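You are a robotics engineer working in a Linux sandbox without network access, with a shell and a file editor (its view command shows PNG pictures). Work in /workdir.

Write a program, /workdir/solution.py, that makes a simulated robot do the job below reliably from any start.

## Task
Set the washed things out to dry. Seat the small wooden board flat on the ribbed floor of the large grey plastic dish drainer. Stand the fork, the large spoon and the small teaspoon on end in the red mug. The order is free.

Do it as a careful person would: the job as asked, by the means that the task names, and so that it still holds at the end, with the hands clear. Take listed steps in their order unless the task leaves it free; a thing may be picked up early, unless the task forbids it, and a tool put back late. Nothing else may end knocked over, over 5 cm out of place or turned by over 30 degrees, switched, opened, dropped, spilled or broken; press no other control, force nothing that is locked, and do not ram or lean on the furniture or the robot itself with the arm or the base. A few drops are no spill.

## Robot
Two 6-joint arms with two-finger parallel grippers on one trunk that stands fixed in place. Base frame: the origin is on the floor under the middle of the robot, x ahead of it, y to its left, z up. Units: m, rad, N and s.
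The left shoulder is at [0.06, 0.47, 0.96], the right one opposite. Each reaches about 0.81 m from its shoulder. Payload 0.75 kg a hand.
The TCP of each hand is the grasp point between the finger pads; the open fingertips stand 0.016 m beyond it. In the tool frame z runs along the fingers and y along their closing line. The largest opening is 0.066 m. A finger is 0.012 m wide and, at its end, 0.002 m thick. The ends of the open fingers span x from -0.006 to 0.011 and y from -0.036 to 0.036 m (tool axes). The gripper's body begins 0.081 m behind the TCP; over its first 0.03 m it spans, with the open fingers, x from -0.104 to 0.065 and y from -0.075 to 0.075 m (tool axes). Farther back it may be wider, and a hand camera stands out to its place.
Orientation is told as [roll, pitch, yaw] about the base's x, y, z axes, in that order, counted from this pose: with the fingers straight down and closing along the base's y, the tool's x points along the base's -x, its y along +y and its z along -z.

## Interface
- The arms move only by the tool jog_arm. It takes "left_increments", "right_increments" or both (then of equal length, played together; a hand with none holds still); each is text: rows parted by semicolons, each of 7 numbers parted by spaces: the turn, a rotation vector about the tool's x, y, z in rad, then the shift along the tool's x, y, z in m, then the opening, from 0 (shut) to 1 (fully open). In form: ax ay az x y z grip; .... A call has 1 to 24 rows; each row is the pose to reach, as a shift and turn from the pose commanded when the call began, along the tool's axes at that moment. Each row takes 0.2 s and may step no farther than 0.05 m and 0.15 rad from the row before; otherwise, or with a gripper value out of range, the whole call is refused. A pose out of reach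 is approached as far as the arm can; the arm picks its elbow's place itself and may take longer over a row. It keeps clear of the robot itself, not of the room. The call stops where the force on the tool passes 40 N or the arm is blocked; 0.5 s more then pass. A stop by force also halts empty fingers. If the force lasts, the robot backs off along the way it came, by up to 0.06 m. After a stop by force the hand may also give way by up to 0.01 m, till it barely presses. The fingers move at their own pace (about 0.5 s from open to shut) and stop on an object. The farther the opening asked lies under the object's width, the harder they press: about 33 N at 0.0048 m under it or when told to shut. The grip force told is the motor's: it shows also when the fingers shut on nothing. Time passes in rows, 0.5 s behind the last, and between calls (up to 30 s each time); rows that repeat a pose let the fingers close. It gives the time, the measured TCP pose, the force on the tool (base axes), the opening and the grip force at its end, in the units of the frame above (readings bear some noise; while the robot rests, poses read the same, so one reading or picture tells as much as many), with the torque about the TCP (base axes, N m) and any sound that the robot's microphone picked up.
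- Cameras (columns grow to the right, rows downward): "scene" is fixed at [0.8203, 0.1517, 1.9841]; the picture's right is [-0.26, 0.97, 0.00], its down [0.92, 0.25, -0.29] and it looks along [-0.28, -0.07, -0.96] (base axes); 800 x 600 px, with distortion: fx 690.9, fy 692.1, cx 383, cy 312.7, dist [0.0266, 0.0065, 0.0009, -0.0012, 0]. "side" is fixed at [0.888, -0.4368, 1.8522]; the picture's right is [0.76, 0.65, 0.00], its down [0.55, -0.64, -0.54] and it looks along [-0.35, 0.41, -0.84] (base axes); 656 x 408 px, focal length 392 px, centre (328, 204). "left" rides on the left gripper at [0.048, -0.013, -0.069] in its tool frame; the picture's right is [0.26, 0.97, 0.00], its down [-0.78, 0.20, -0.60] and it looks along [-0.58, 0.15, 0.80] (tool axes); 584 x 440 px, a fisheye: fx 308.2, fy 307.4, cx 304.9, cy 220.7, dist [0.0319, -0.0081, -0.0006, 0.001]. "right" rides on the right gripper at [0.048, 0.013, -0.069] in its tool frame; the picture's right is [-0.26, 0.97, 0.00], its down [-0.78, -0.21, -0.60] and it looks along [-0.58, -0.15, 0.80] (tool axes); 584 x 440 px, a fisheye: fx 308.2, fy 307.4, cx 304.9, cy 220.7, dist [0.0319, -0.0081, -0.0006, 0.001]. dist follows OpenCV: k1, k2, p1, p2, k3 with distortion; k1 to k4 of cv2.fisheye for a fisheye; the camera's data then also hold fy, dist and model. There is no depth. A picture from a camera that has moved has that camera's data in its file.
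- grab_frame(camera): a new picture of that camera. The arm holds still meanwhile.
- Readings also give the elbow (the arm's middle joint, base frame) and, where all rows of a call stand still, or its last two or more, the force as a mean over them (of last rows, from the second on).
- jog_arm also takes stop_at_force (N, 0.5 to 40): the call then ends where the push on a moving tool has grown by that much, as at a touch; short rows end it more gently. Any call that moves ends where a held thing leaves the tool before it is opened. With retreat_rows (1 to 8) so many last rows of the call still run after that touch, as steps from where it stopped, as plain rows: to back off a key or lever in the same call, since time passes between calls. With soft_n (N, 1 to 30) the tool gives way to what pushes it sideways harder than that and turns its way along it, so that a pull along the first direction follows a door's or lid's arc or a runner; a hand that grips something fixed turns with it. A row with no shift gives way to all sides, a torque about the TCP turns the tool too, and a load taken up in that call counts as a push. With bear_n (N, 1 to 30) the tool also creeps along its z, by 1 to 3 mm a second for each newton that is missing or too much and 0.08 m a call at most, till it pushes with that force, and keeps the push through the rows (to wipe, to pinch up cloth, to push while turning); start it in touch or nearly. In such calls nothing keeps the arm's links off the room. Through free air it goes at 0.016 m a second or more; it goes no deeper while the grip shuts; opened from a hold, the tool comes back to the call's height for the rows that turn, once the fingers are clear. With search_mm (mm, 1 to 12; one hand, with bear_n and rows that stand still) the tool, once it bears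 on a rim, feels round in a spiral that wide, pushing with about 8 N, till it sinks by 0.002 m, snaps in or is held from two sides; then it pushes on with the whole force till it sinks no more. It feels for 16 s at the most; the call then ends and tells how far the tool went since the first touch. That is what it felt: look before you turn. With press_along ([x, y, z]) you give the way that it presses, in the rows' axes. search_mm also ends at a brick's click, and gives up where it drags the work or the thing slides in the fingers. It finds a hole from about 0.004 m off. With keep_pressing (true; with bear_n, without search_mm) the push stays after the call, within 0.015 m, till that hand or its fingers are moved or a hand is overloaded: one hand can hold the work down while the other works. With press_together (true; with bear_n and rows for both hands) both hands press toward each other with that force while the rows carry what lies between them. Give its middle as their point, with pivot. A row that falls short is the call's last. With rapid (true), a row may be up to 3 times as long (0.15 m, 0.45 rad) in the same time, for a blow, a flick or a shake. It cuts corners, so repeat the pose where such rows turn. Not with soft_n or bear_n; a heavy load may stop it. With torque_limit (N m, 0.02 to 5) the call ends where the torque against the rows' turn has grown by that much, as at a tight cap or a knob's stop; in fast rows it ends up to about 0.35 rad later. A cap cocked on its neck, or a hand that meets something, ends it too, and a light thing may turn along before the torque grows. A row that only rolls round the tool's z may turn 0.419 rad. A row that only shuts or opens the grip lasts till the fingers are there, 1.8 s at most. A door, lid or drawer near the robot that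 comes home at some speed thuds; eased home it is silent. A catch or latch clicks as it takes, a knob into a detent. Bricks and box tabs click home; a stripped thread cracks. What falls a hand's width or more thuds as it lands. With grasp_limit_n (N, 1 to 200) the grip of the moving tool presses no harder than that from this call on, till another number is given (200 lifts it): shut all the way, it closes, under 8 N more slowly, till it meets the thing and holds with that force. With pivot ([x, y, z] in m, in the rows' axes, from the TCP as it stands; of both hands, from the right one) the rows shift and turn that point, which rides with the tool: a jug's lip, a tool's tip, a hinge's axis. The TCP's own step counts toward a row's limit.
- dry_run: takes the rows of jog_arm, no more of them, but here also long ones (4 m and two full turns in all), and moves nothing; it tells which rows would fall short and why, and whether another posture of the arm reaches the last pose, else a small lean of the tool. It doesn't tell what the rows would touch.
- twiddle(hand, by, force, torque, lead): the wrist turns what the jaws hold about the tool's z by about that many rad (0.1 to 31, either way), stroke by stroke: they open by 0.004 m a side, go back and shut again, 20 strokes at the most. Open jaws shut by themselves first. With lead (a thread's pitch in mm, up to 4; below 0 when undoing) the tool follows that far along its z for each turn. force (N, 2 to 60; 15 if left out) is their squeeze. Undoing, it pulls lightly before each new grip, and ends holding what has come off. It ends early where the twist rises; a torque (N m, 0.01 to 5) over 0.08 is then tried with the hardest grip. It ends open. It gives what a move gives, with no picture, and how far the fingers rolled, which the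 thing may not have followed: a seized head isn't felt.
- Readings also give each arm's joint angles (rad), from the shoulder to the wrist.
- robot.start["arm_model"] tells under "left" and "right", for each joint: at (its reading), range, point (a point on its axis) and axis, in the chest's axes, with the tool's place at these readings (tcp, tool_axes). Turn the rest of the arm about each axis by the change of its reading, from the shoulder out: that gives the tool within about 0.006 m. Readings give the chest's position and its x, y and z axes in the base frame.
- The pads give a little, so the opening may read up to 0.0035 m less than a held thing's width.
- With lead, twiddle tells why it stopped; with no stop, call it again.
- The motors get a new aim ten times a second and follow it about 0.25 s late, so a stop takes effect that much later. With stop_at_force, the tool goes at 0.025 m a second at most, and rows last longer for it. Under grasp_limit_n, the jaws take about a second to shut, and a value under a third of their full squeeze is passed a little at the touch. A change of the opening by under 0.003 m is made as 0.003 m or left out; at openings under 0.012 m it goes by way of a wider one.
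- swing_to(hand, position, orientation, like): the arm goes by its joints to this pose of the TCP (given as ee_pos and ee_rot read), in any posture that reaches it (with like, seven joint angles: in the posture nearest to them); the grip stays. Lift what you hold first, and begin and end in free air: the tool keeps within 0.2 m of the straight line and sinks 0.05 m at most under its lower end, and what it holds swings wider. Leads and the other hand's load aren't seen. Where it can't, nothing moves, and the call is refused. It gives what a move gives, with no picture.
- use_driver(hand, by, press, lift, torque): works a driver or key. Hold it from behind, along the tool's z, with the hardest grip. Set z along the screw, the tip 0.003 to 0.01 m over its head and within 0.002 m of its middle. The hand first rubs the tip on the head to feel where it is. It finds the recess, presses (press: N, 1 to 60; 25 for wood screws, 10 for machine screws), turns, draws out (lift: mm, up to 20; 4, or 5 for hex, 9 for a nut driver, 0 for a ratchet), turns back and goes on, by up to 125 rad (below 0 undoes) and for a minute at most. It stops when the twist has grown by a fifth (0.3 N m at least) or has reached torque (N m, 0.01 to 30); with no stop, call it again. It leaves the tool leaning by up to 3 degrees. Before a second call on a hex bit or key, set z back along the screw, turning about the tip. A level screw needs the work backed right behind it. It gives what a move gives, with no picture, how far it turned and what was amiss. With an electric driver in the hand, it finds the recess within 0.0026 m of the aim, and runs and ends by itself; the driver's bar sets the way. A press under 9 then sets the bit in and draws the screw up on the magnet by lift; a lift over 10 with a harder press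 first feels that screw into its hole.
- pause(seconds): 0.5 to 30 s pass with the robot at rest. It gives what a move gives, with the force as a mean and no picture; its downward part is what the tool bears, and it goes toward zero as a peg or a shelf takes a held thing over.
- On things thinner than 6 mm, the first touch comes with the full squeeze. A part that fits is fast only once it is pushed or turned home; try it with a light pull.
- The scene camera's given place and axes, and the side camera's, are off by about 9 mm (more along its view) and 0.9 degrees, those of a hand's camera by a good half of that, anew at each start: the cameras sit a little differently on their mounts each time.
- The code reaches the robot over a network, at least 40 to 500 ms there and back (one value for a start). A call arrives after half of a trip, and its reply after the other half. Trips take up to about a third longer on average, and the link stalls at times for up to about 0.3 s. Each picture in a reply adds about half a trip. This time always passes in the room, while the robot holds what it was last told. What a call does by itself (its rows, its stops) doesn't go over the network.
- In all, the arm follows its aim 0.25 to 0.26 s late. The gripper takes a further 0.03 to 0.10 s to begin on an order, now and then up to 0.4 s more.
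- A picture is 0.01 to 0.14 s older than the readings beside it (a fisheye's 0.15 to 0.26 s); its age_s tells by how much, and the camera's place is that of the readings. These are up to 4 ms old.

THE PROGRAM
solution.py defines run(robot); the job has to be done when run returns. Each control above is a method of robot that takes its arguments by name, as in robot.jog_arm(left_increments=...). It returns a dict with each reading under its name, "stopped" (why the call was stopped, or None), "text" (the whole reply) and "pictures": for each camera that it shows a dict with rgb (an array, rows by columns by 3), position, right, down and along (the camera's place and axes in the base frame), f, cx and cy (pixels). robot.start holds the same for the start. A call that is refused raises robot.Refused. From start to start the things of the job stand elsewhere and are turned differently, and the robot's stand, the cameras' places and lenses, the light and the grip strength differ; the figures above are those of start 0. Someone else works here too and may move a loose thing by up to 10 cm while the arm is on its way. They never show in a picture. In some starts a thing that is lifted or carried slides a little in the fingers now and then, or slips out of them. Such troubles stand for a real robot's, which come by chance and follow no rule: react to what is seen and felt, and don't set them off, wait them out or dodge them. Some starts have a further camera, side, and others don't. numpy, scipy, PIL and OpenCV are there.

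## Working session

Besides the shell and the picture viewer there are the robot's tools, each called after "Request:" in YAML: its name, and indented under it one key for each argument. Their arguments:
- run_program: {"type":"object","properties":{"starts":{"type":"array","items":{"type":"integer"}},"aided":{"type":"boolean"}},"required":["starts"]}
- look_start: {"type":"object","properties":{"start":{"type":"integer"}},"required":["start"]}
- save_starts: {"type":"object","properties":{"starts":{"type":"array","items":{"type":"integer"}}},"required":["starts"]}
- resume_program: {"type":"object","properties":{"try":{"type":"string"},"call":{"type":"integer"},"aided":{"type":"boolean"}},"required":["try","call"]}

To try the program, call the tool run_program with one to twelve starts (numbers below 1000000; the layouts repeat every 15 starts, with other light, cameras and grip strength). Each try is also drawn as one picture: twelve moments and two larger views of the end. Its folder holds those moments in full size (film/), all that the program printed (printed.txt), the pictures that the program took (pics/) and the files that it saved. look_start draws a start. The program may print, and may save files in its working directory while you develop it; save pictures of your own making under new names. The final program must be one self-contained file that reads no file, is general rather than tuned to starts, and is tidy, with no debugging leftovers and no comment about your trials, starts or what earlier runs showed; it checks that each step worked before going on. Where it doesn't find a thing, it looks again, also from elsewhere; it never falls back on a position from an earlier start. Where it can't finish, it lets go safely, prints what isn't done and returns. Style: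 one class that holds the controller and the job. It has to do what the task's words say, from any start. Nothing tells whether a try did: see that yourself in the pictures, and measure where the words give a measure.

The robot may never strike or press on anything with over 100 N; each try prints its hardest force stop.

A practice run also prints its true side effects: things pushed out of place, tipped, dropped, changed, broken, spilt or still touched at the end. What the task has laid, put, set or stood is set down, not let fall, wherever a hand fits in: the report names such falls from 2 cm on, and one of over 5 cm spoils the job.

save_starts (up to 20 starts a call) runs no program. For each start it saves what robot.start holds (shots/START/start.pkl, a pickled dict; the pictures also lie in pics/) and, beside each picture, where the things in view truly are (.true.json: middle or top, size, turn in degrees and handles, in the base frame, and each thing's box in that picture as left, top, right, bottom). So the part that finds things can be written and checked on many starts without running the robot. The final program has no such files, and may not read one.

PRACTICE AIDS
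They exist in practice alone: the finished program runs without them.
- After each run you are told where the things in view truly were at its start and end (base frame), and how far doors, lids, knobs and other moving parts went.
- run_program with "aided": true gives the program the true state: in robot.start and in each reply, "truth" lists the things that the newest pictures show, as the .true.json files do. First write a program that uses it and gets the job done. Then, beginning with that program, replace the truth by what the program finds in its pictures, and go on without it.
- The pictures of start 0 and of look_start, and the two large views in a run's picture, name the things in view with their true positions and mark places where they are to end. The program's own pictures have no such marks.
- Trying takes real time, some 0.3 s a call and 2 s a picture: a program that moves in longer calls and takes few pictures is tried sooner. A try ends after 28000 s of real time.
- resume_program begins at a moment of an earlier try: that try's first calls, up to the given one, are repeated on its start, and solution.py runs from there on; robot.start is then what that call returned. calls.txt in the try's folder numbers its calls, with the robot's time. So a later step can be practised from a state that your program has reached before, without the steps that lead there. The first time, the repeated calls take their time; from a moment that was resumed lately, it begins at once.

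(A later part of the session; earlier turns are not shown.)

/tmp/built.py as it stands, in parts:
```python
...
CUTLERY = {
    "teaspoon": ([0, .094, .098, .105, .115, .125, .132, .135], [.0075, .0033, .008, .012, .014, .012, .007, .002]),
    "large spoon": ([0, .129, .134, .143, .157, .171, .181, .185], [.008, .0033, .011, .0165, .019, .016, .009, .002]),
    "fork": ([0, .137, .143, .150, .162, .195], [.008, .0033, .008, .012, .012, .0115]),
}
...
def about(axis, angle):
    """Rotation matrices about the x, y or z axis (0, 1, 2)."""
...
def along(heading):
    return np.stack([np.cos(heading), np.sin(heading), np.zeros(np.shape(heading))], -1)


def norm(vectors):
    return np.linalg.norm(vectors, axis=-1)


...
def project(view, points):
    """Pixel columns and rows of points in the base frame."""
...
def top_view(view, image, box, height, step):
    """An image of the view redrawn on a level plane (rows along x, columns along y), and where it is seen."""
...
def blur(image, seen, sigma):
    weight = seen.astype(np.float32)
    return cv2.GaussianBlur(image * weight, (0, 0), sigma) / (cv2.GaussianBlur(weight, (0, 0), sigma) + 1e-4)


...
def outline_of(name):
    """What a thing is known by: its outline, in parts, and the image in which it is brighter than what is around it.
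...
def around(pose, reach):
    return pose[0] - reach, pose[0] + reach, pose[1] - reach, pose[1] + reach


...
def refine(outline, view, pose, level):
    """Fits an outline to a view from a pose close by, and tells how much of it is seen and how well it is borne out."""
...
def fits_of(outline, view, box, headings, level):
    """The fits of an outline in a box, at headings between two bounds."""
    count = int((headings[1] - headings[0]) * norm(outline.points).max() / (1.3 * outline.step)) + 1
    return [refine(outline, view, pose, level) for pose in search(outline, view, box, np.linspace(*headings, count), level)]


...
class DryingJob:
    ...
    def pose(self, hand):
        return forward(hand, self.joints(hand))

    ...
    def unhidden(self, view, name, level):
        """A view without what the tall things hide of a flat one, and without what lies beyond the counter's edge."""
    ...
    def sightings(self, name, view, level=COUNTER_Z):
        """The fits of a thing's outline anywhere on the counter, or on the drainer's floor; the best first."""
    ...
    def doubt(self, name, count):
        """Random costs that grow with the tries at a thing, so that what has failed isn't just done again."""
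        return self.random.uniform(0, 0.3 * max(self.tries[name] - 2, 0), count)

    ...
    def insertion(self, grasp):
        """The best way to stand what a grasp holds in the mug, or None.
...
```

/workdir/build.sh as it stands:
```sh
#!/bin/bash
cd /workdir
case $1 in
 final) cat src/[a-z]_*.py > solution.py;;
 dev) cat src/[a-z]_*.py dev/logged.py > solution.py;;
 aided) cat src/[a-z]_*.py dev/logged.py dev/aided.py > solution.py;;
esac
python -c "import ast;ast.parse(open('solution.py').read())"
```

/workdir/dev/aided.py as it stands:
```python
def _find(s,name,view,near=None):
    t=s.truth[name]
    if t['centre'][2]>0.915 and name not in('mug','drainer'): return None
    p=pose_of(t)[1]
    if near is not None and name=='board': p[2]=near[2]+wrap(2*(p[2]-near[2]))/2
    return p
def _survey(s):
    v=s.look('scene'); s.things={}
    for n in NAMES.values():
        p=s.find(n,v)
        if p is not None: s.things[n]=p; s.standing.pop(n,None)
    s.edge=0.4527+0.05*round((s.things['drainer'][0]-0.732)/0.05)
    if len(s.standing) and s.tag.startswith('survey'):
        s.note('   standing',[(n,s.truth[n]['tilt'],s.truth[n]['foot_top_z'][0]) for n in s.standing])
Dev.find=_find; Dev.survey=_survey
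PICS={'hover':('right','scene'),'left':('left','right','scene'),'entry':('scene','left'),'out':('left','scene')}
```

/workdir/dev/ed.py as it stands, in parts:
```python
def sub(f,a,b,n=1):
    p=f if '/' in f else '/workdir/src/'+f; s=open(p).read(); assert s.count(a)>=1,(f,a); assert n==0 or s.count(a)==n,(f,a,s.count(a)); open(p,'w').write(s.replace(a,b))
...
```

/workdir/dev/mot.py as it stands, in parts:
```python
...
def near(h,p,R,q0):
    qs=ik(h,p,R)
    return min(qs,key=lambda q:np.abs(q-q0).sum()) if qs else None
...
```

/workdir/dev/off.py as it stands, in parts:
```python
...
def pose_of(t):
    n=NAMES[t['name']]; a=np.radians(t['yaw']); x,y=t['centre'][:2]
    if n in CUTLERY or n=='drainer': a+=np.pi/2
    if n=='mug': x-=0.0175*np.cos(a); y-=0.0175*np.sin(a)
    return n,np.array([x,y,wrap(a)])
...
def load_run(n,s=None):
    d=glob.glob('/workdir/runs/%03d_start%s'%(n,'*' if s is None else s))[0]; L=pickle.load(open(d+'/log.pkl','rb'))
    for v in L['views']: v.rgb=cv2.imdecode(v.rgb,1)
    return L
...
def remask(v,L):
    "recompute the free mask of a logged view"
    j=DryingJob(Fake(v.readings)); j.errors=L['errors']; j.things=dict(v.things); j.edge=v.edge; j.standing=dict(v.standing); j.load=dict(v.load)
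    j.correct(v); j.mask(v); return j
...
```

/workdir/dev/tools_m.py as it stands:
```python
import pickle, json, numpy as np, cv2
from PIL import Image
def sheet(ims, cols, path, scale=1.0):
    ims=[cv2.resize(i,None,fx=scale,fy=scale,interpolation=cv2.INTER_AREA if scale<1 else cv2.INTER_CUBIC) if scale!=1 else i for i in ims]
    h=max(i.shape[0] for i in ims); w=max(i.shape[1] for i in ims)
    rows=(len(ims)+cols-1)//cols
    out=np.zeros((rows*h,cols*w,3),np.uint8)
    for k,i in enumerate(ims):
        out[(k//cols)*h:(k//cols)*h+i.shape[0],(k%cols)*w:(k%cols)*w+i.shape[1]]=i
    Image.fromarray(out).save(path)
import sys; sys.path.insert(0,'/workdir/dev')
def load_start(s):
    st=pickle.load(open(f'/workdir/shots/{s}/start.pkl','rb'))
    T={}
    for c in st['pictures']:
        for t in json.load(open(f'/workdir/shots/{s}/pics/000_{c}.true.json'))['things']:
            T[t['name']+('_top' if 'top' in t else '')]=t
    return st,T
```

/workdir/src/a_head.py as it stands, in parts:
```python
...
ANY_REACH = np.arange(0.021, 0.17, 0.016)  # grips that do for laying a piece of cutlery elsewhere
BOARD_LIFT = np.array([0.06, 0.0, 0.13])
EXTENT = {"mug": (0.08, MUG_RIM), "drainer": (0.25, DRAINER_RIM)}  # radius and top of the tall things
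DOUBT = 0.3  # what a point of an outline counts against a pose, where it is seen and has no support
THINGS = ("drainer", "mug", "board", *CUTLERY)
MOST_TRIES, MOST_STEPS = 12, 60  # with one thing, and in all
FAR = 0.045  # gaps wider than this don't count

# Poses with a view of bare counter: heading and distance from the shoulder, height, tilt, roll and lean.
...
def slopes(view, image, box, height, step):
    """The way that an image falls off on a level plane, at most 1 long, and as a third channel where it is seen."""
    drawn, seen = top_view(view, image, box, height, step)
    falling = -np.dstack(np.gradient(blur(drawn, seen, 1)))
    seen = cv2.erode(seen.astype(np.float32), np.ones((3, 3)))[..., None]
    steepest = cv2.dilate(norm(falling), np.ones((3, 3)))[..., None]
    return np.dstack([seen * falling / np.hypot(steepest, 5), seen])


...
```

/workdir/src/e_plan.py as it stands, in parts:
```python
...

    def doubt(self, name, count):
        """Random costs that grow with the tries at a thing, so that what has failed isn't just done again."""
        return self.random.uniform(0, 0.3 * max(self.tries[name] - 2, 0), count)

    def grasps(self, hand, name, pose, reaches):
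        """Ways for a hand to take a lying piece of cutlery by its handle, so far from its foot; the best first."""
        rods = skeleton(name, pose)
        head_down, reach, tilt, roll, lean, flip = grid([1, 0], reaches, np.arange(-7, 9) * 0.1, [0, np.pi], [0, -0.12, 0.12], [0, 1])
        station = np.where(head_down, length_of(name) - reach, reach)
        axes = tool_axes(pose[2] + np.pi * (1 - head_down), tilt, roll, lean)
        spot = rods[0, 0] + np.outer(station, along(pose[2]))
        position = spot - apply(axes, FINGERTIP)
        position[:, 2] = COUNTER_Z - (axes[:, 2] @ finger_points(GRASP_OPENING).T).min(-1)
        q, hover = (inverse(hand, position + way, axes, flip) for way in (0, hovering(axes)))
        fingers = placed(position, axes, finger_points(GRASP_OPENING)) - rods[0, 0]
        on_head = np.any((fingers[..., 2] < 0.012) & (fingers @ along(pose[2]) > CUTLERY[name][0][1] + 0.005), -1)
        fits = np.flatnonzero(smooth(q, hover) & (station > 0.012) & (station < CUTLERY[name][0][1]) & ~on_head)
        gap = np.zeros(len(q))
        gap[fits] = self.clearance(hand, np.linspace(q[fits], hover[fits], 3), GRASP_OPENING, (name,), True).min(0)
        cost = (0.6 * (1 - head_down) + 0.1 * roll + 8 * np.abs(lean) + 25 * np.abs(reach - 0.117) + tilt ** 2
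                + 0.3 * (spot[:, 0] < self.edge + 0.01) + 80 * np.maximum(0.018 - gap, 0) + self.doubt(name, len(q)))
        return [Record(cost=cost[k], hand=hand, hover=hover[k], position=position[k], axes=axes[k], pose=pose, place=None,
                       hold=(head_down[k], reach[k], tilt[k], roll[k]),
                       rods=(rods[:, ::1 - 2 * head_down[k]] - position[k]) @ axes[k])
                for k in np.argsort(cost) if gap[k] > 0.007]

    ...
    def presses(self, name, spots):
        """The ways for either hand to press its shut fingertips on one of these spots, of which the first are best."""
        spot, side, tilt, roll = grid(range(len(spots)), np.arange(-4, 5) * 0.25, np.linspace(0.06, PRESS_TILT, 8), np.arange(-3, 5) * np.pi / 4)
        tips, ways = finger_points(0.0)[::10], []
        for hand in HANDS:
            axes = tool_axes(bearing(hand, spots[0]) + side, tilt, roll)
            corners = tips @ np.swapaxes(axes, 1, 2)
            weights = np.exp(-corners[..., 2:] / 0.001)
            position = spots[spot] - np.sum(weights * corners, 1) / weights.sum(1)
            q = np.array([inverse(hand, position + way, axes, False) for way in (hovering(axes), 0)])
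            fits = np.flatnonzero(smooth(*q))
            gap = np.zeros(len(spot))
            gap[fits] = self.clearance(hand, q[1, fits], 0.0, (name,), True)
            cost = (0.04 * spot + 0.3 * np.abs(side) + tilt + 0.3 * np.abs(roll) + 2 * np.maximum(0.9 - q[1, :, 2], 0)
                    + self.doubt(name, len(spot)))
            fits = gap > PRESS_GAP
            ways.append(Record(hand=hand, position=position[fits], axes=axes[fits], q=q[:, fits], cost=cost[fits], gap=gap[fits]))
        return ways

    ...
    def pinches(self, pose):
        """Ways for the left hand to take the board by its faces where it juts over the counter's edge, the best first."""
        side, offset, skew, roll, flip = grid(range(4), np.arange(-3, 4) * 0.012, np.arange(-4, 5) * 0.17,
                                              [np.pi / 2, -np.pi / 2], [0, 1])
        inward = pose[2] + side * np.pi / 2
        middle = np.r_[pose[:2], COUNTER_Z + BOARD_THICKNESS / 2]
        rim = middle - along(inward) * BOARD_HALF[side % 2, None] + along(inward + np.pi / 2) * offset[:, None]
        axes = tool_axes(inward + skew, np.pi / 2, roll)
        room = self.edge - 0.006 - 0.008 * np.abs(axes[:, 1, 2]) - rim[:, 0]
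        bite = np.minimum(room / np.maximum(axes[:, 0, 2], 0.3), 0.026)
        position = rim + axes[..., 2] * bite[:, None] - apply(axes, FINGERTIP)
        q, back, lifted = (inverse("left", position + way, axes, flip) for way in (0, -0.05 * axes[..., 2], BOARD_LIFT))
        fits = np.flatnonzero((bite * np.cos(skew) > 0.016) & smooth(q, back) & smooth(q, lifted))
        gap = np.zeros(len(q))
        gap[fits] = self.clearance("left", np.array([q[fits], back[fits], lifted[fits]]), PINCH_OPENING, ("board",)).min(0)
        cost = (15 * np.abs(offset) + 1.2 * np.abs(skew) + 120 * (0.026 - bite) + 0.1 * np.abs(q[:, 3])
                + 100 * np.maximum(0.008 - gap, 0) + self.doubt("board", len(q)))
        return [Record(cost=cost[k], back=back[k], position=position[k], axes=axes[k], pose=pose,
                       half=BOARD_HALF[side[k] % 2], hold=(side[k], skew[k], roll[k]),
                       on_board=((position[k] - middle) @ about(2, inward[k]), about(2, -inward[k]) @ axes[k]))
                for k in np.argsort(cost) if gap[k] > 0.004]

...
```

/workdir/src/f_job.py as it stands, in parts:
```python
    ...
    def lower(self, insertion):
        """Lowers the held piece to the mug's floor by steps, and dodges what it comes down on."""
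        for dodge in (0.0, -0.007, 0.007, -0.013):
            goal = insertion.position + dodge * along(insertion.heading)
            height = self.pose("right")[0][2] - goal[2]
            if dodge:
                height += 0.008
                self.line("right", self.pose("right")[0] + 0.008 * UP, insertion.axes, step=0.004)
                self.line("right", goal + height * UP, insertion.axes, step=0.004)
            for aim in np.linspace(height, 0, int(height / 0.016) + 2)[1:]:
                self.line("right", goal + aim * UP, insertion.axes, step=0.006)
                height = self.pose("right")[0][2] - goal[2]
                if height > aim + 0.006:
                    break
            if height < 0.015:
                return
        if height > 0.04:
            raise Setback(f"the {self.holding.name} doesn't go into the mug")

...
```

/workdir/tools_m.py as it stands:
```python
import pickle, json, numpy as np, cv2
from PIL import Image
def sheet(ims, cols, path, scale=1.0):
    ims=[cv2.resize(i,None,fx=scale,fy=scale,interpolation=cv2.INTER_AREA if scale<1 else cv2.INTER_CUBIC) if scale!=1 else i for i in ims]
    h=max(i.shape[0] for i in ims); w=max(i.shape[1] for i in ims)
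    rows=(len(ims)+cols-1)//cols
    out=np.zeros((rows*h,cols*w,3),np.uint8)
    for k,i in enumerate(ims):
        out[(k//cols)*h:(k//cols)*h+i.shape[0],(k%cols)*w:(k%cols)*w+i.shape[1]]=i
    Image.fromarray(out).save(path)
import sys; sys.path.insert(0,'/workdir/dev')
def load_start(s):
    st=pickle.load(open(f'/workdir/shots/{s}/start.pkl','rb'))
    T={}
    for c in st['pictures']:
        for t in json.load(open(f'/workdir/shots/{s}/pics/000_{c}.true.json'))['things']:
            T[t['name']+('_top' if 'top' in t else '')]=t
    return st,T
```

View /tmp/a.png

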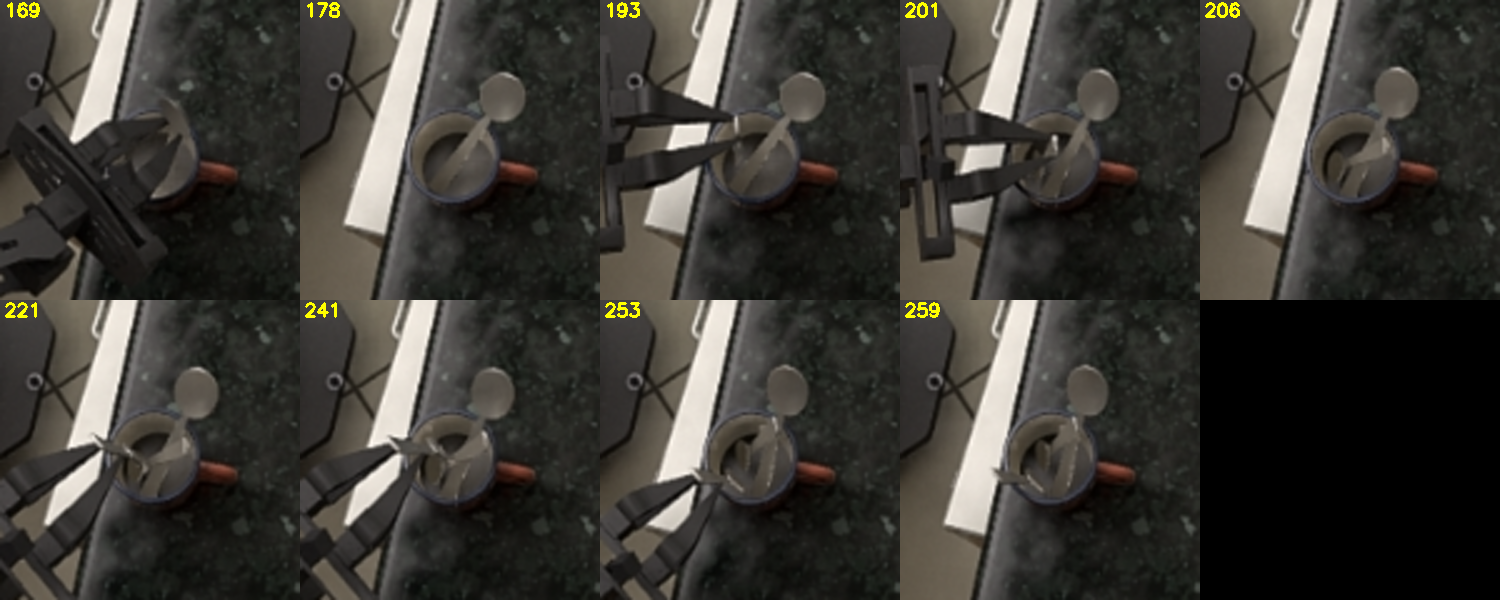

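```bash
cd /workdir; export PYTHONPATH=$PYTHONPATH:/workdir; cp -r src /tmp/src_run025; cat > dev/glare.py <<'E'
import tools_m,sys
import off
from off import *
old=off.slopes
def make(level,k):
    def slopes(view, image, box, height, step):
        drawn, seen = top_view(view, image, box, height, step)
        falling = -np.dstack(np.gradient(blur(drawn, seen, 1)))
        seen = (cv2.erode(seen.astype(np.float32), np.ones((3, 3)))*(cv2.erode(drawn,np.ones((k,k)))<level))[..., None]
        steepest = cv2.dilate(norm(falling), np.ones((3, 3)))[..., None]
        return np.dstack([seen * falling / np.hypot(steepest, 5), seen])
    return slopes
V={'old':old,'235/3':make(235,3),'235/5':make(235,5),'220/5':make(220,5)}
R={k:[] for k in V}; N={k:[] for k in V}; tags=[]
rng=np.random.default_rng(0)
def best(j,name,v,near):
    o=outline_of(name); shown=j.unhidden(v,name,.9)
    fits=fits_of(o,shown,around(near,.03),near[2]+np.array([-.2,.2]),.9)
    return max(fits+[refine(o,shown,near,.9)],key=lambda fit: fit.support-100*norm(fit.pose[:2]-near[:2]))
for d in sorted(glob.glob('runs/02[45]_*')):
    n,s=d.split('/')[1].split('_start'); L=load_run(int(n),int(s))
    for v in L['views']:
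        w=v.tag.split(' ',1)
        if w[0] in('take','draw') and v.camera!='scene' and w[1] in v.things:
            name=w[1]; j=remask(v,L); near=v.things[name]; tags.append((s,v.n,name))
            wrong=near+(0.065 if name!='board' else .1)*along(near[2]+np.pi/2)*rng.choice([-1,1])
            for k,f in V.items():
                off.slopes=f
                b=best(j,name,v,near); R[k].append([b.average,b.support,norm(b.pose[:2]-near[:2])*1000])
                b=best(j,name,v,wrong); N[k].append([b.average,b.support,norm(b.pose[:2]-wrong[:2])*1000])
order=np.argsort(np.array(R['old'])[:,0])[:16]
for i in order: print(tags[i],*[np.round(R[k][i],2) for k in V])
for k in V:
    r,n=np.array(R[k]),np.array(N[k]); print(k,len(r),'pass',np.sum((r[:,0]>.5)&(r[:,1]>8)),'false',np.sum((n[:,0]>.5)&(n[:,1]>8)&(n[:,2]<12)),np.sort(n[(n[:,2]<12)&(n[:,1]>8),0])[-5:])
E
time python dev/glare.py
```

```text
('36', 192, 'fork') [ 0.41 13.97  0.34] [ 0.73 29.73  0.17] [ 0.68 29.25  0.34] [ 0.72 29.06  0.51]
('36', 182, 'fork') [ 0.42 15.82  0.8 ] [ 0.71 28.56  1.03] [ 0.67 28.46  0.87] [ 0.7  27.85  0.7 ]
('36', 159, 'fork') [ 0.45 19.5   1.02] [ 0.71 31.53  0.8 ] [ 0.69 31.05  0.65] [ 0.72 30.88  1.13]
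('36', 170, 'fork') [ 0.46 21.1   0.24] [ 0.72 31.29  0.34] [ 0.69 31.26  0.  ] [ 0.72 30.53  0.68]
('36', 214, 'fork') [ 0.49 24.66  0.36] [ 0.69 32.33  0.87] [ 0.65 32.    0.87] [ 0.7  31.3   0.68]
('36', 202, 'fork') [ 0.49 25.31  3.23] [ 0.67 31.25  0.36] [ 0.64 31.25  3.39] [ 0.69 30.17  0.17]
('37', 180, 'fork') [ 0.54 23.43  6.36] [ 0.54 23.43  6.36] [ 0.54 23.43  6.36] [ 0.7  28.49  6.69]
('32', 121, 'teaspoon') [ 0.61 28.07 44.69] [ 0.61 28.07 44.69] [ 0.61 28.07 44.69] [ 0.61 28.07 44.69]
('36', 166, 'fork') [ 0.64 43.75  2.38] [ 0.73 41.66  2.38] [ 0.7  43.87  2.31] [ 0.73 31.43  2.5 ]
('38', 100, 'teaspoon') [ 0.64 35.06  0.24] [ 0.76 35.04  0.  ] [ 0.74 35.06  0.34] [ 0.76 34.84  0.34]
('37', 177, 'fork') [ 0.66 36.09  2.25] [ 0.66 36.09  2.25] [ 0.66 36.09  2.25] [ 0.66 36.09  2.25]
('36', 155, 'fork') [ 0.66 47.2   2.38] [ 0.74 47.06  2.38] [ 0.71 47.36  2.38] [ 0.74 36.64  2.14]
('38', 57, 'board') [ 0.7  22.73  1.36] [ 0.7  22.73  1.36] [ 0.7  22.73  1.36] [ 0.7  22.73  1.36]
('36', 209, 'fork') [ 0.72 54.34  2.31] [ 0.72 54.34  2.31] [ 0.72 54.34  2.31] [ 0.72 53.24  2.31]
('36', 177, 'fork') [ 0.72 55.01  2.04] [ 0.72 54.69  1.87] [ 0.72 55.01  2.04] [ 0.73 51.97  2.04]
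('36', 199, 'fork') [ 0.73 55.31  3.06] [ 0.74 53.97  3.06] [ 0.73 54.53  3.06] [ 0.74 50.02  2.72]
old 123 pass 117 false 0 []
235/3 123 pass 123 false 0 []
235/5 123 pass 123 false 0 []
220/5 123 pass 123 false 0 []
real	0m54.833s
user	0m53.716s
sys	0m0.524s
```

```bash
cd /workdir; export PYTHONPATH=$PYTHONPATH:/workdir; cat dev/ed.py; cat > /tmp/e.py <<'E'
import tools_m
from ed import *
sub('a_head','''    seen = cv2.erode(seen.astype(np.float32), np.ones((3, 3)))[..., None]
''','''    seen = (cv2.erode(seen.astype(np.float32), np.ones((3, 3))) * (cv2.erode(drawn, np.ones((5, 5))) < GLARE))[..., None]
''')
sub('a_head','''DOUBT = 0.3  # what a point of an outline counts against a pose, where it is seen and has no support
THINGS = ("drainer", "mug", "board", *CUTLERY)
''','''THINGS = ("drainer", "mug", "board", *CUTLERY)
DOUBT = 0.3  # what a point of an outline counts against a pose, where it is seen and has no support
GLARE = 220  # in a patch this bright nothing can be made out
''')
sub('a_head','''BOARD_LIFT = ''','''DODGES = np.array([[0, 0], [-7, 0], [-5, 8], [-5, -8], [7, 0], [-13, 0]]) / 1000  # ahead and aside, in the mug
BOARD_LIFT = ''')
sub('e_plan','''    def doubt(self, name, count):
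        """Random costs that grow with the tries at a thing, so that what has failed isn't just done again."""
        return self.random.uniform(0, 0.3 * max(self.tries[name] - 2, 0), count)
''','''    def whim(self, name, *features):
        """Random likes and dislikes that grow with the tries at a thing, so that what has failed isn't just done again."""
        costs = self.random.normal(0, 0.2 * max(self.tries[name] - 2, 0), len(features)) @ np.array(features)
        return costs - costs.min()
''')
sub('e_plan','''80 * np.maximum(0.018 - gap, 0) + self.doubt(name, len(q)))''','''80 * np.maximum(0.018 - gap, 0) + self.whim(name, roll / 2, tilt))''')
sub('e_plan','''self.doubt(name, len(spot)))''','''self.whim(name, side, roll / 2, spot / 8))''')
sub('e_plan','''self.doubt("board", len(q)))''','''self.whim("board", 15 * offset, skew, roll / 3))''')
sub('f_job','''        for dodge in (0.0, -0.007, 0.007, -0.013):
            goal = insertion.position + dodge * along(insertion.heading)
''','''        for dodge in DODGES:
            goal = insertion.position + about(2, insertion.heading)[:, :2] @ dodge
''')
sub('f_job','''            if dodge:
''','''            if dodge.any():
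''')
E
python /tmp/e.py; git -C /workdir status 2>/dev/null | head -1; diff -r /tmp/src_run025 src | head -70
```

```text
def sub(f,a,b,n=1):
    p=f if '/' in f else '/workdir/src/'+f; s=open(p).read(); assert s.count(a)>=1,(f,a); assert n==0 or s.count(a)==n,(f,a,s.count(a)); open(p,'w').write(s.replace(a,b))
def between(f,a,b,new):
    p=f if '/' in f else '/workdir/src/'+f; s=open(p).read(); i=s.index(a); k=s.index(b,i) if b else len(s); open(p,'w').write(s[:i]+new+s[k:])Traceback (most recent call last):
  File "/tmp/e.py", line 3, in <module>
    sub('a_head','''    seen = cv2.erode(seen.astype(np.float32), np.ones((3, 3)))[..., None]
    ~~~^^^^^^^^^^^^^^^^^^^^^^^^^^^^^^^^^^^^^^^^^^^^^^^^^^^^^^^^^^^^^^^^^^^^^^^^^^^^^^^^^^^^^^
    ''','''    seen = (cv2.erode(seen.astype(np.float32), np.ones((3, 3))) * (cv2.erode(drawn, np.ones((5, 5))) < GLARE))[..., None]
    ^^^^^^^^^^^^^^^^^^^^^^^^^^^^^^^^^^^^^^^^^^^^^^^^^^^^^^^^^^^^^^^^^^^^^^^^^^^^^^^^^^^^^^^^^^^^^^^^^^^^^^^^^^^^^^^^^^^^^^^^^^^^^^^^
    ''')
    ^^^^
  File "/workdir/dev/ed.py", line 2, in sub
    p=f if '/' in f else '/workdir/src/'+f; s=open(p).read(); assert s.count(a)>=1,(f,a); assert n==0 or s.count(a)==n,(f,a,s.count(a)); open(p,'w').write(s.replace(a,b))
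                                              ~~~~^^^
FileNotFoundError: [Errno 2] No such file or directory: '/workdir/src/a_head'
```

```bash
cd /workdir; export PYTHONPATH=$PYTHONPATH:/workdir; sed -i "s/sub('a_head'/sub('a_head.py'/; s/sub('e_plan'/sub('e_plan.py'/; s/sub('f_job'/sub('f_job.py'/" /tmp/e.py; python /tmp/e.py; diff -r /tmp/src_run025 src | grep '^[<>]' | cut -c1-170; cat dev/regress.py; cat dev/sim.py
```

```text
> DODGES = np.array([[0, 0], [-7, 0], [-5, 8], [-5, -8], [7, 0], [-13, 0]]) / 1000  # ahead and aside, in the mug
< DOUBT = 0.3  # what a point of an outline counts against a pose, where it is seen and has no support
> DOUBT = 0.3  # what a point of an outline counts against a pose, where it is seen and has no support
> GLARE = 220  # in a patch this bright nothing can be made out
<     seen = cv2.erode(seen.astype(np.float32), np.ones((3, 3)))[..., None]
>     seen = (cv2.erode(seen.astype(np.float32), np.ones((3, 3))) * (cv2.erode(drawn, np.ones((5, 5))) < GLARE))[..., None]
<     def doubt(self, name, count):
<         """Random costs that grow with the tries at a thing, so that what has failed isn't just done again."""
<         return self.random.uniform(0, 0.3 * max(self.tries[name] - 2, 0), count)
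>     def whim(self, name, *features):
>         """Random likes and dislikes that grow with the tries at a thing, so that what has failed isn't just done again."""
>         costs = self.random.normal(0, 0.2 * max(self.tries[name] - 2, 0), len(features)) @ np.array(features)
>         return costs - costs.min()
<                 + 0.3 * (spot[:, 0] < self.edge + 0.01) + 80 * np.maximum(0.018 - gap, 0) + self.doubt(name, len(q)))
>                 + 0.3 * (spot[:, 0] < self.edge + 0.01) + 80 * np.maximum(0.018 - gap, 0) + self.whim(name, roll / 2, tilt))
<                     + self.doubt(name, len(spot)))
>                     + self.whim(name, side, roll / 2, spot / 8))
<                 + 100 * np.maximum(0.008 - gap, 0) + self.doubt("board", len(q)))
>                 + 100 * np.maximum(0.008 - gap, 0) + self.whim("board", 15 * offset, skew, roll / 3))
<         for dodge in (0.0, -0.007, 0.007, -0.013):
<             goal = insertion.position + dodge * along(insertion.heading)
>         for dodge in DODGES:
>             goal = insertion.position + about(2, insertion.heading)[:, :2] @ dodge
<             if dodge:
>             if dodge.any():
"all logged survey views: does spot() find what lies on the counter, and nothing else?"
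import os; os.environ['OMP_NUM_THREADS']=os.environ['OPENBLAS_NUM_THREADS']='1'
import tools_m,sys
from off import *
def one(d):
    r,s=os.path.basename(d).split('_start'); L=load_run(int(r),int(s)); out=[]; mar=[]
    for v in L['views']:
        if not v.tag.startswith('survey') or not v.truth: continue
        j=remask(v,L); T={n:pose_of(t)[1] for n,t in v.truth.items() if n in EXTENT or t['centre'][2]<.915}
        for n in CUTLERY:
            if n in v.truth and n not in T and n not in j.standing: j.standing[n]=np.zeros((3,2,3))+[[[0,0,0],[0,0,.1]]]
            j.things.pop(n,None)
        if v.camera!='scene':
            j.spot(v,list(CUTLERY))
        else: j.things.pop('board',0); j.spot(v,THINGS)
        for n in THINGS:
            if n in j.things and (n not in T or norm((j.things[n]-T[n])[:2])>.022 or n in CUTLERY and abs(wrap(j.things[n][2]-T[n][2]))>.15): out.append((v.n,v.camera,'FALSE',n,j.things[n].round(2)))
            if n in T and n not in j.things and v.camera=='scene': out.append((v.n,'MISS',n))
    return os.path.basename(d),out
if __name__=='__main__':
    from multiprocessing import Pool
    for d,o in Pool(2).map(one,sorted(sum((glob.glob('/workdir/runs/%s*'%a) for a in sys.argv[1:]),[])),1): print(d,o)
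"ideal kinematic executor: tests the planner's completeness"
import os; os.environ['OMP_NUM_THREADS']=os.environ['OPENBLAS_NUM_THREADS']='1'
import tools_m,sys
from off import *
class Sim(DryingJob):
    def __init__(s,things,edge):
        super().__init__(Record(start={})); s.q={h:inverse(h,SHOULDER[h]+[.18,0,.18],FINGERS_DOWN,False) for h in HANDS}
        s.things={k:v.copy() for k,v in things.items()}; s.edge=edge; s.notes=[]; s.w=dict.fromkeys(HANDS,.066); s.steps=[]
    def read_joints(s,h): return s.q[h]
    def swing(s,h,q): s.q[h]=q
    def follow(s,h,path,opening): s.q[h]=path[-1]; s.opening[h]=opening; s.w[h]=max(opening*.066,.012)
    def grip(s,h,o): s.opening[h]=o; s.w[h]=max(o*.066,.012)
    def bear(s,h,f,shifts,ops): s.line(h,s.pose(h)[0]+shifts[-1],None,ops[-1])
    def width(s,h): return s.w[h]
    def calibrate(s): pass
    def survey(s): pass
    def confirm(s,*a): pass
    def watch(s,n): pass
    def check_hold(s): pass
    def note(s,*a):
        if not a[0].startswith(' '): s.notes.append(' '.join(map(str,a)))
    def probe(s,*a): pass
    def take(s,n,g): s.steps.append('take %s %s %s'%(n[:5],g.hand[0],np.round(g.hold,2).tolist())); super().take(n,g)
    def put_down(s,p): s.steps.append('put'); super().put_down(p)
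    def draw(s,n,p): s.steps.append('draw %s %s %s'%(n[:5],p.hand[0],(p.shift[:2]*100).round())); super().draw(n,p)
    def stand(s): s.steps.append('stand'); super().stand()
    def lay(s): s.steps.append('lay'); super().lay(); s.seated=1
def layout(k):
    if k<15:
        j=offline(k); return j.things,j.edge
    r=np.random.default_rng(k); real=k>=2000 and k<100000; off=np.array([r.choice([0,0,0,0,0,.05]),r.choice([0,0,0,.05,.05,-.1,-.05]),0]); edge=.4527+off[0]
    j=Sim({'drainer':np.array([.732,.312,-.105])+off},edge)
    if real: j=Sim(*layout(k%15)); edge=j.edge
    box={'mug':(.49,.66,-.24,-.14),'board':(.52,.59,0,.05),'large spoon':(.52,.64,-.16,-.09),'teaspoon':(.5,.63,-.38,-.29),'fork':(.49,.65,-.55,-.33)}
    def ok(n,p):
        if n=='mug': pts=np.r_[j.mug_body(p,.04),j.mug_body(p+.055*along(p[2]),.012)]
        else: pts=footprint(n,p)
        return j.things_distance(pts,(n,)).min()>.016 and min(norm((p-SHOULDER[h])[:2]) for h in HANDS)<.69 and p[0]>edge+.036 and pts[:,0].min()>edge-.035
    for n,b in box.items():
        if real: break
        for t in range(2000):
            p=np.array([r.uniform(*b[:2]),r.uniform(*b[2:]),r.uniform(-np.pi,np.pi)])+off
            if ok(n,p): break
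        else: return layout(k+100000)
        j.things[n]=p
    if k%100000>=1000:
        n=r.choice(list(box))
        for t in range(2000):
            p=j.things[n]+r.uniform(.05,.1)*along(r.uniform(0,6.3))
            if ok(n,p): j.things[n]=p; break
    return j.things,edge
def one(k):
    T,e=layout(k); j=Sim(T,e); import off; off.print=lambda x:x.startswith('Setb') and j.note(x); t=time.process_time(); j.run()
    left=[n for n in j.things if n not in EXTENT]
    return k,left,j.steps,j.notes,time.process_time()-t
def show(k,path=None):
    T,e=layout(k) if np.isscalar(k) else k; im=np.full((330,500,3),30,np.uint8)
    px=lambda p:np.c_[(.3-p[:,1])*500,(.95-p[:,0])*500].astype(np.int32)
    cv2.line(im,*px(np.array([[e,.3],[e,-.7]])),(200,200,200))
    for r in (.6,.7):
        for h in HANDS: cv2.circle(im,px(SHOULDER[h][None])[0],int(r*500),(0,90,0))
    for n,p in T.items():
        if n=='mug': cv2.circle(im,px(p[None])[0],20,(255,60,60),2); cv2.line(im,*px(np.array([p+.04*along(p[2]),p+.075*along(p[2])])),(255,60,60),4)
        elif n=='drainer': cv2.polylines(im,[px(placed(p*[1,1,0],about(2,p[2]),np.insert(rounded_box(DRAINER_HALF,.03),2,0,1)))],True,(150,150,150))
        else:
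            P=px(footprint(n,p)); cv2.fillPoly(im,[cv2.convexHull(P) if n=='board' else np.r_[P[:16],P[:15:-1]]],{'board':(200,150,80),'fork':(120,200,255),'teaspoon':(255,255,120)}.get(n,(255,255,255)))
    cv2.putText(im,str(k) if np.isscalar(k) else '',(5,20),0,.7,(255,255,255)); return im
if __name__=='__main__':
    from multiprocessing import Pool
    ks=eval(sys.argv[1]); R=Pool(2).map(one,ks,1); pickle.dump(R,open('/tmp/sim.pkl','wb'))
    for k,left,steps,notes,t in R:
        if left or notes or len(sys.argv)>2: print(k,left,len(steps),'%.0fs'%t,sorted(set(notes)),[x[:22] for x in steps] if len(sys.argv)>2 else '')
    print('fail',sum(bool(r[1]) for r in R),'of',len(R),'mean steps',np.mean([len(r[2]) for r in R]),'cpu',np.mean([r[4] for r in R]))
```

```bash
cd /workdir; export PYTHONPATH=$PYTHONPATH:/workdir; time python dev/regress.py 022 023 2>&1 | cut -c1-250; time python dev/sim.py "list(range(15))+list(range(2000,2015))" 2>&1 | tail -5 | cut -c1-250
```

```text
022_start19 [(51, 'MISS', 'fork'), (73, 'MISS', 'board'), (73, 'MISS', 'fork'), (97, 'MISS', 'fork'), (136, 'MISS', 'fork'), (170, 'MISS', 'fork')]
022_start21 []
022_start22 [(51, 'MISS', 'teaspoon'), (72, 'MISS', 'teaspoon'), (96, 'MISS', 'teaspoon'), (131, 'MISS', 'teaspoon'), (153, 'MISS', 'teaspoon')]
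023_start17 []
023_start23 []
023_start24 []
023_start25 []
023_start26 []
023_start27 [(51, 'MISS', 'board'), (89, 'MISS', 'board')]
023_start28 []
fail 0 of 30 mean steps 9.0 cpu 11.272692550399999
real	4m39.668s
user	9m11.340s
sys	0m3.159s

real	2m51.126s
user	5m36.846s
sys	0m1.856s
```

```bash
cd /workdir; export PYTHONPATH=$PYTHONPATH:/workdir; cat > /tmp/m.py <<'E'
import tools_m,off
from off import *
ims=[]
for r,s,n,name in ((22,19,51,'fork'),(22,19,73,'board'),(22,22,51,'teaspoon'),(23,27,51,'board')):
    L=load_run(r,s); v=[v for v in L['views'] if v.n==n][0]; j=remask(v,L); T={n:pose_of(t)[1] for n,t in v.truth.items()}
    j.things.update({k:T[k] for k in('mug','drainer')}); j.things.pop(name,None)
    for g in (1e9,220):
        off.GLARE=g; o=outline_of(name); sh=j.unhidden(v,name,.9)
        f=max(fits_of(o,sh,around(T[name],.02),T[name][2]+np.array([-.1,.1]),.9)+[refine(o,sh,T[name],.9)],key=lambda f:f.support)
        print(s,n,name,g,len(j.sightings(name,v)),'share %.2f sup %.2f avg %.2f least %.2f'%(f.share,f.support/len(o.points),f.average,f.least))
    c=project(v,np.r_[T[name][:2],.9]).astype(int); im=v.rgb.copy(); im[sh.free==0]=im[sh.free==0]*.7+[0,0,50]
    ims.append(np.pad(im,((90,90),(90,90),(0,0)))[c[1]:c[1]+180,c[0]:c[0]+180])
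sheet(ims,4,'/tmp/a.png',1.8)
E
python /tmp/m.py
```

```text
19 51 fork 1000000000.0 3 share 0.88 sup 0.35 avg 0.70 least 0.24
19 51 fork 220 3 share 0.88 sup 0.35 avg 0.70 least 0.24
19 73 board 1000000000.0 0 share 0.29 sup 0.19 avg 0.91 least 0.90
19 73 board 220 0 share 0.29 sup 0.19 avg 0.91 least 0.90
22 51 teaspoon 1000000000.0 4 share 0.53 sup 0.30 avg 0.86 least 0.87
22 51 teaspoon 220 4 share 0.53 sup 0.30 avg 0.86 least 0.87
27 51 board 1000000000.0 0 share 0.00 sup 0.00 avg 0.00 least 0.00
27 51 board 220 0 share 0.00 sup 0.00 avg 0.00 least 0.00
```

View /tmp/a.png

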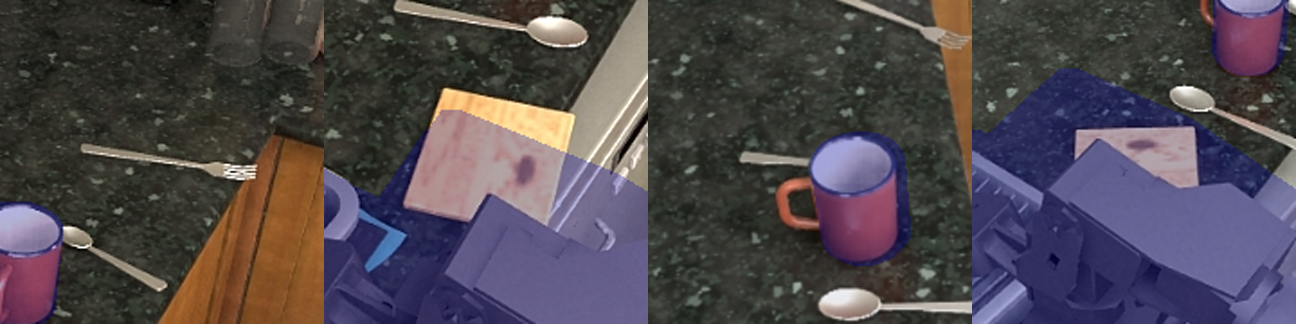

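```bash
cd /workdir; ./build.sh final; python - <<'E'
import ast,re
s=open('solution.py').read(); t=ast.parse(s)
names=set()
for n in ast.walk(t):
    if isinstance(n,(ast.FunctionDef,ast.ClassDef)): names.add(n.name)
    if isinstance(n,ast.Name) and isinstance(n.ctx,ast.Store) and n.id.isupper(): names.add(n.id)
    if isinstance(n,ast.Attribute) and isinstance(n.ctx,ast.Store): names.add(n.attr)
    if isinstance(n,ast.keyword) and n.arg: names.add(n.arg)
print([n for n in sorted(names) if len(re.findall(r'\b'+n+r'\b',s))<2])
for f in ast.walk(t):
    if isinstance(f,ast.FunctionDef):
        st={n.id for n in ast.walk(f) if isinstance(n,ast.Name) and isinstance(n.ctx,ast.Store)}|{a.arg for a in f.args.args}
        ld={n.id for n in ast.walk(f) if isinstance(n,ast.Name) and isinstance(n.ctx,ast.Load)}
        if st-ld-{'_'}: print(f.name,st-ld-{'_'})
L=s.split('\n'); print(len(L),'lines; >120:',sum(len(l)>120 for l in L),'>130:',sum(len(l)>130 for l in L),'max',max(map(len,L)))
print([i for i in range(len(L)-2) if L[i]==L[i+1]=='' and L[i+2].startswith('    ')])
print([f.name for f in ast.walk(t) if isinstance(f,ast.FunctionDef) and not ast.get_docstring(f)])
E
grep -n "open(\|pickle\|truth\|start [0-9]\|trial" solution.py; python -m pyflakes solution.py 2>&1 | head; python -m black --version 2>&1 | head -1
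```

```text
['__init__', 'bear_n', 'borderValue', 'default', 'dtype', 'invalid', 'loss', 'maxIters', 'max_nfev', 'orientation', 'press_along', 'seconds']
true_camera {'self'}
1529 lines; >120: 63 >130: 18 max 145
[729]
['turn', 'wrap', 'along', 'norm', 'apply', 'euler', 'elbow_of', 'bearing', 'rod_distance', 'other', 'length_of', 'rod_points', 'blur', 'brightness', 'whiteness', 'warmth', 'sample', 'rounded_box', 'around', 'run', 'support', '__init__', 'call', 'read_joints', 'zeros', 'joints', 'pose', 'jog', 'grip', 'width', 'correct', 'look', 'mug_body', 'missing', 'thing_distance', 'things_distance', 'park', 'shut_on', 'check_hold', 'let_go', 'back_out', 'run', 'landing', 'residuals']
python3.13: No module named pyflakes
python3.13: No module named black
```

```bash
cd /workdir; for f in src/*.py; do awk -v f=$f 'length>120{print f":"NR": "$0}' $f; done
```

```text
src/a_head.py:67:     "right": [(.6, .5, 1.06, .4, 0, -.4), (0, .45, 1.1, 0, -1.2, .4), (.1, .45, 1.1, 1, 0, .4), (.3, .5, 1.1, 1, .4, -.4),
src/a_head.py:70:              (-.7, .5, 1.1, 1, .4, .4), (-.5, .6, 1.1, 1, .8, -.4), (-.6, .6, 1.1, 1, 2, -.4), (-.5, .5, 1.1, .2, 2.4, -.4)],
src/a_head.py:213:     return np.concatenate([np.c_[x, side * (opening * HALF_OPENING + y), heights] for x, y in edges for side in (1, -1)])
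src/a_head.py:267:     head, aside = np.array([handle + (stations[1] + 0.004) * along(pose[2]), tip]), max(widths) * along(pose[2] + np.pi / 2)
src/a_head.py:281:         points = np.concatenate([np.c_[stations - stations[-1] / 2, side * np.interp(stations, *CUTLERY[name]), 0 * stations]
src/a_head.py:356:     seen = (cv2.erode(seen.astype(np.float32), np.ones((3, 3))) * (cv2.erode(drawn, np.ones((5, 5))) < GLARE))[..., None]
src/a_head.py:366:     points = [corner + np.outer((np.arange(count) + 0.5) / count, side) for corner, side, count in zip(corners, sides, counts)]
src/a_head.py:395:     (outer, outward), (inner, inward) = (contour(rounded_box(DRAINER_HALF - band, 0.034 - band), 0.01) for band in (0, 0.015))
src/a_head.py:397:     return Record(points=np.r_[outer, inner], normals=np.r_[outward, -inward], parts=np.arange(len(outer) + len(inner)) < len(outer),
src/a_head.py:408:     field = slopes(view, outline.image(view), np.add(box, half * step * np.array([-1, 1, -1, 1])), level + np.mean(outline.high), step)
src/a_head.py:411:         template, cells = np.zeros((2 * half + 1, 2 * half + 1, 3), np.float32), outline.points @ about(2, heading).T / step
src/a_head.py:412:         np.add.at(template, tuple(np.round(cells[:, :2] + half).astype(int).T), outline.normals @ about(2, heading).T - DOUBT * UP)
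src/a_head.py:452:     return [refine(outline, view, pose, level) for pose in search(outline, view, box, np.linspace(*headings, count), level)]
src/b_motion.py:102:             path.append(nearest(hand, start + (position - start) * share, start_axes @ turn(rotation * share), path[-1]))
src/c_calib.py:97:             gaps = [landing(self.true_camera(view, errors), own) - landing(overhead, other) for view, own, other in matches]
src/d_see.py:11:             seen_at = places + np.where(steepness < np.pi / 2, EDGE_RADIUS * (1 - np.tan(steepness / 2)), EDGE_DEPTH / np.tan(steepness))
src/d_see.py:19:         view = Record(**{**vars(view), "free": view.free.copy(), "front": self.edge + 0.004 if level == COUNTER_Z else 0.0})
src/d_see.py:23:             self.cover(view.free, view, placed(np.r_[self.things["board"][:2], COUNTER_Z], about(2, self.things["board"][2]),
src/d_see.py:24:                                                box_points(np.r_[-BOARD_HALF - 0.003, 0], np.r_[BOARD_HALF + 0.003, BOARD_THICKNESS], 1)))
src/d_see.py:27:             self.cover(view.free, view, placed(pose * [1, 1, 0], about(2, pose[2]), np.r_[rim, rim * [0.9, 0.85, COUNTER_Z / DRAINER_RIM]]))
src/d_see.py:53:         if "drainer" in self.things and box_distance(shaft, self.things["drainer"], DRAINER_HALF, DRAINER_RIM).min() < 0.02:
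src/d_see.py:57:         mug, (clear, beyond) = self.mug_body(self.things["mug"], MUG_RADIUS + 0.008), np.ones((2, *view.free.shape), np.float32)
src/d_see.py:68:                 for fit in fits_of(outline, shown, box if level == COUNTER_Z else around(self.ribs(), 0.08), headings, level)]
src/d_see.py:76:         fits = fits_of(outline, shown, around(near, 0.03), near[2] + np.sign(outline.sweep) * np.array([-0.2, 0.2]), level)
src/d_see.py:77:         fit = max(fits + [refine(outline, shown, near, level)], key=lambda fit: fit.support - 100 * norm(fit.pose[:2] - near[:2]))
src/d_see.py:83:         across, height = grid(np.arcsin(np.linspace(-0.95, 0.95, 7)), np.linspace(COUNTER_Z + 0.008, MUG_RIM - 0.008, 7))
src/d_see.py:85:         beside = np.r_[wall[::7] - 0.012 * UP, wall[6::7] + 0.009 * UP, wall[:7] * [0, 1.14, 1], wall[-7:] * [0, 1.14, 1]]
src/d_see.py:89:             inside, outside = (sample(red, project(view, placed(poses * [1, 1, 0], axes, points))).mean(-1) for points in (wall, beside))
src/d_see.py:98:             self.standing = {piece: rods + (pose - self.things[name]) * [1, 1, 0] for piece, rods in self.standing.items()}
src/e_plan.py:15:         for beside, top in ((self.edge - 0.05 - x[low], 0.85), (self.edge - 0.09 - x[low], 0.8), (x[low] - 0.185, 0.835)):
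src/e_plan.py:67:         for length, route in sorted(((norm(np.diff(route, axis=0)[:, :3]).sum(), route) for route in routes), key=lambda r: r[0]):
src/e_plan.py:70:             q = np.concatenate([np.linspace(a, b, int(norm((b - a) * [25, 25, 20, 8, 10, 6])) + 2) for a, b in zip(route, route[1:])])
src/e_plan.py:97:         """A posture from which the hand's camera sees a place between its fingers, about as far and as tilted as asked."""
src/e_plan.py:98:         distances, tilts, sides = grid(distance + np.arange(0, 0.3, 0.04), np.arange(-0.3, 1.3, 0.15), np.arange(-4, 5) * 0.3)
src/e_plan.py:110:         """Random likes and dislikes that grow with the tries at a thing, so that what has failed isn't just done again."""
src/e_plan.py:117:         head_down, reach, tilt, roll, lean, flip = grid([1, 0], reaches, np.arange(-7, 9) * 0.1, [0, np.pi], [0, -0.12, 0.12], [0, 1])
src/e_plan.py:130:                 + 0.3 * (spot[:, 0] < self.edge + 0.01) + 80 * np.maximum(0.018 - gap, 0) + self.whim(name, roll / 2, tilt))
src/e_plan.py:131:         return [Record(cost=cost[k], hand=hand, hover=hover[k], position=position[k], axes=axes[k], pose=pose, place=None,
src/e_plan.py:142:         side, lean, offset, flip = grid(np.arange(-6, 7) * 0.2, [0.12, 0.24, 0.36, -0.12, -0.24], np.arange(-4, 5) * 0.005, [0, 1])
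src/e_plan.py:157:         others = np.min([np.full(len(fits), FAR)] + [self.thing_distance(name, way).min((0, 2)) for name in self.standing], 0)
src/e_plan.py:194:         position, axes = carried(np.array([grasp.position for grasp in grasps]), np.array([grasp.axes for grasp in grasps]),
src/e_plan.py:216:         order = np.argsort(4 * norm(places[:, :2] - pose[:2]) + 0.6 * np.abs(side) + 10 * remote + self.random.uniform(0, 0.5, len(x)))
src/e_plan.py:228:         spot, side, tilt, roll = grid(range(len(spots)), np.arange(-4, 5) * 0.25, np.linspace(0.06, PRESS_TILT, 8), np.arange(-3, 5) * np.pi / 4)
src/e_plan.py:242:             ways.append(Record(hand=hand, position=position[fits], axes=axes[fits], q=q[:, fits], cost=cost[fits], gap=gap[fits]))
src/e_plan.py:249:             ends = [inverse(way.hand, way.position + end, way.axes, False) for end in (shift / 2, shift, shift + hovering(way.axes))]
src/e_plan.py:251:             fits = np.flatnonzero(smooth(q[1:], q[:-1]).all(0) & (way.position[:, 0] + min(shift[0], 0) > self.edge + 0.014))
src/e_plan.py:254:             for k, cost in zip(fits[gap > PRESS_GAP], (way.cost[fits] + 60 * np.maximum(0.022 - gap, 0))[gap > PRESS_GAP]):
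src/e_plan.py:256:                     best = Record(cost=cost, hand=way.hand, hover=q[0, k], position=way.position[k], axes=way.axes[k], shift=shift,
src/e_plan.py:264:         costs += [2.5 + 2 * k + 0.3 * grasp.cost for k, hand in enumerate(HANDS) for grasp in self.grasps(hand, name, pose, ANY_REACH)[:1]]
src/e_plan.py:272:         presses = self.presses(name, ends_of(name, pose)[0] + np.outer(stations, along(pose[2])) + np.outer(heights, UP))
src/e_plan.py:282:         """Ways for the left hand to take the board by its faces where it juts over the counter's edge, the best first."""
src/e_plan.py:295:         gap[fits] = self.clearance("left", np.array([q[fits], back[fits], lifted[fits]]), PINCH_OPENING, ("board",)).min(0)
src/e_plan.py:321:         cost = np.abs(turned) + 15 * np.abs(beyond + 0.01) + 15 * height + 1.5 * (height > 0.03) + effort(pinch.back, q[0])
src/e_plan.py:323:         fits = np.flatnonzero(smooth(q[1:], q[:-1]).all(0) & (box_distance(corners, ribs, RIBS_HALF, 2.0).max(-1) < 0.003))
src/e_plan.py:329:                                self.clearance("left", np.r_[[(q[2] + q[3]) / 2], q[3:]][:, fits], 1.0, ("board",)).min(0))
src/e_plan.py:332:         return None if np.isinf(cost[k]) else Record(cost=cost[k], entry=q[0, k], poses=[(p[k], a[k]) for p, a in poses])
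src/e_plan.py:356:                         options.append((after.total + 12 * abs(aside), (corner if aside and corner[0] == pose[0] else place) - pose))
src/f_job.py:93:         self.way_out[hand] = [(self.pose(hand)[0] + 0.02 * UP, None), (press.position + press.shift + hovering(press.axes), press.axes)]
src/f_job.py:181:         """Does the next step with the board, which is first drawn to the counter's edge; tells whether there was one."""
src/f_job.py:194:         """Does the next step with a piece of cutlery, which is first moved if it lies awkwardly; tells whether there was one."""
src/f_job.py:215:             waiting += sorted(self.things.keys() & CUTLERY.keys(), key=lambda name: norm((self.things[name] - self.things["mug"])[:2]))
src/f_job.py:218:             if self.tries[name] <= MOST_TRIES and (self.advance_board() if name == "board" else self.advance_cutlery(name)):
src/f_job.py:280:         print("Not done: " + "; ".join(undone) if undone else "The board lies in the drainer and the cutlery stands in the mug.")
```

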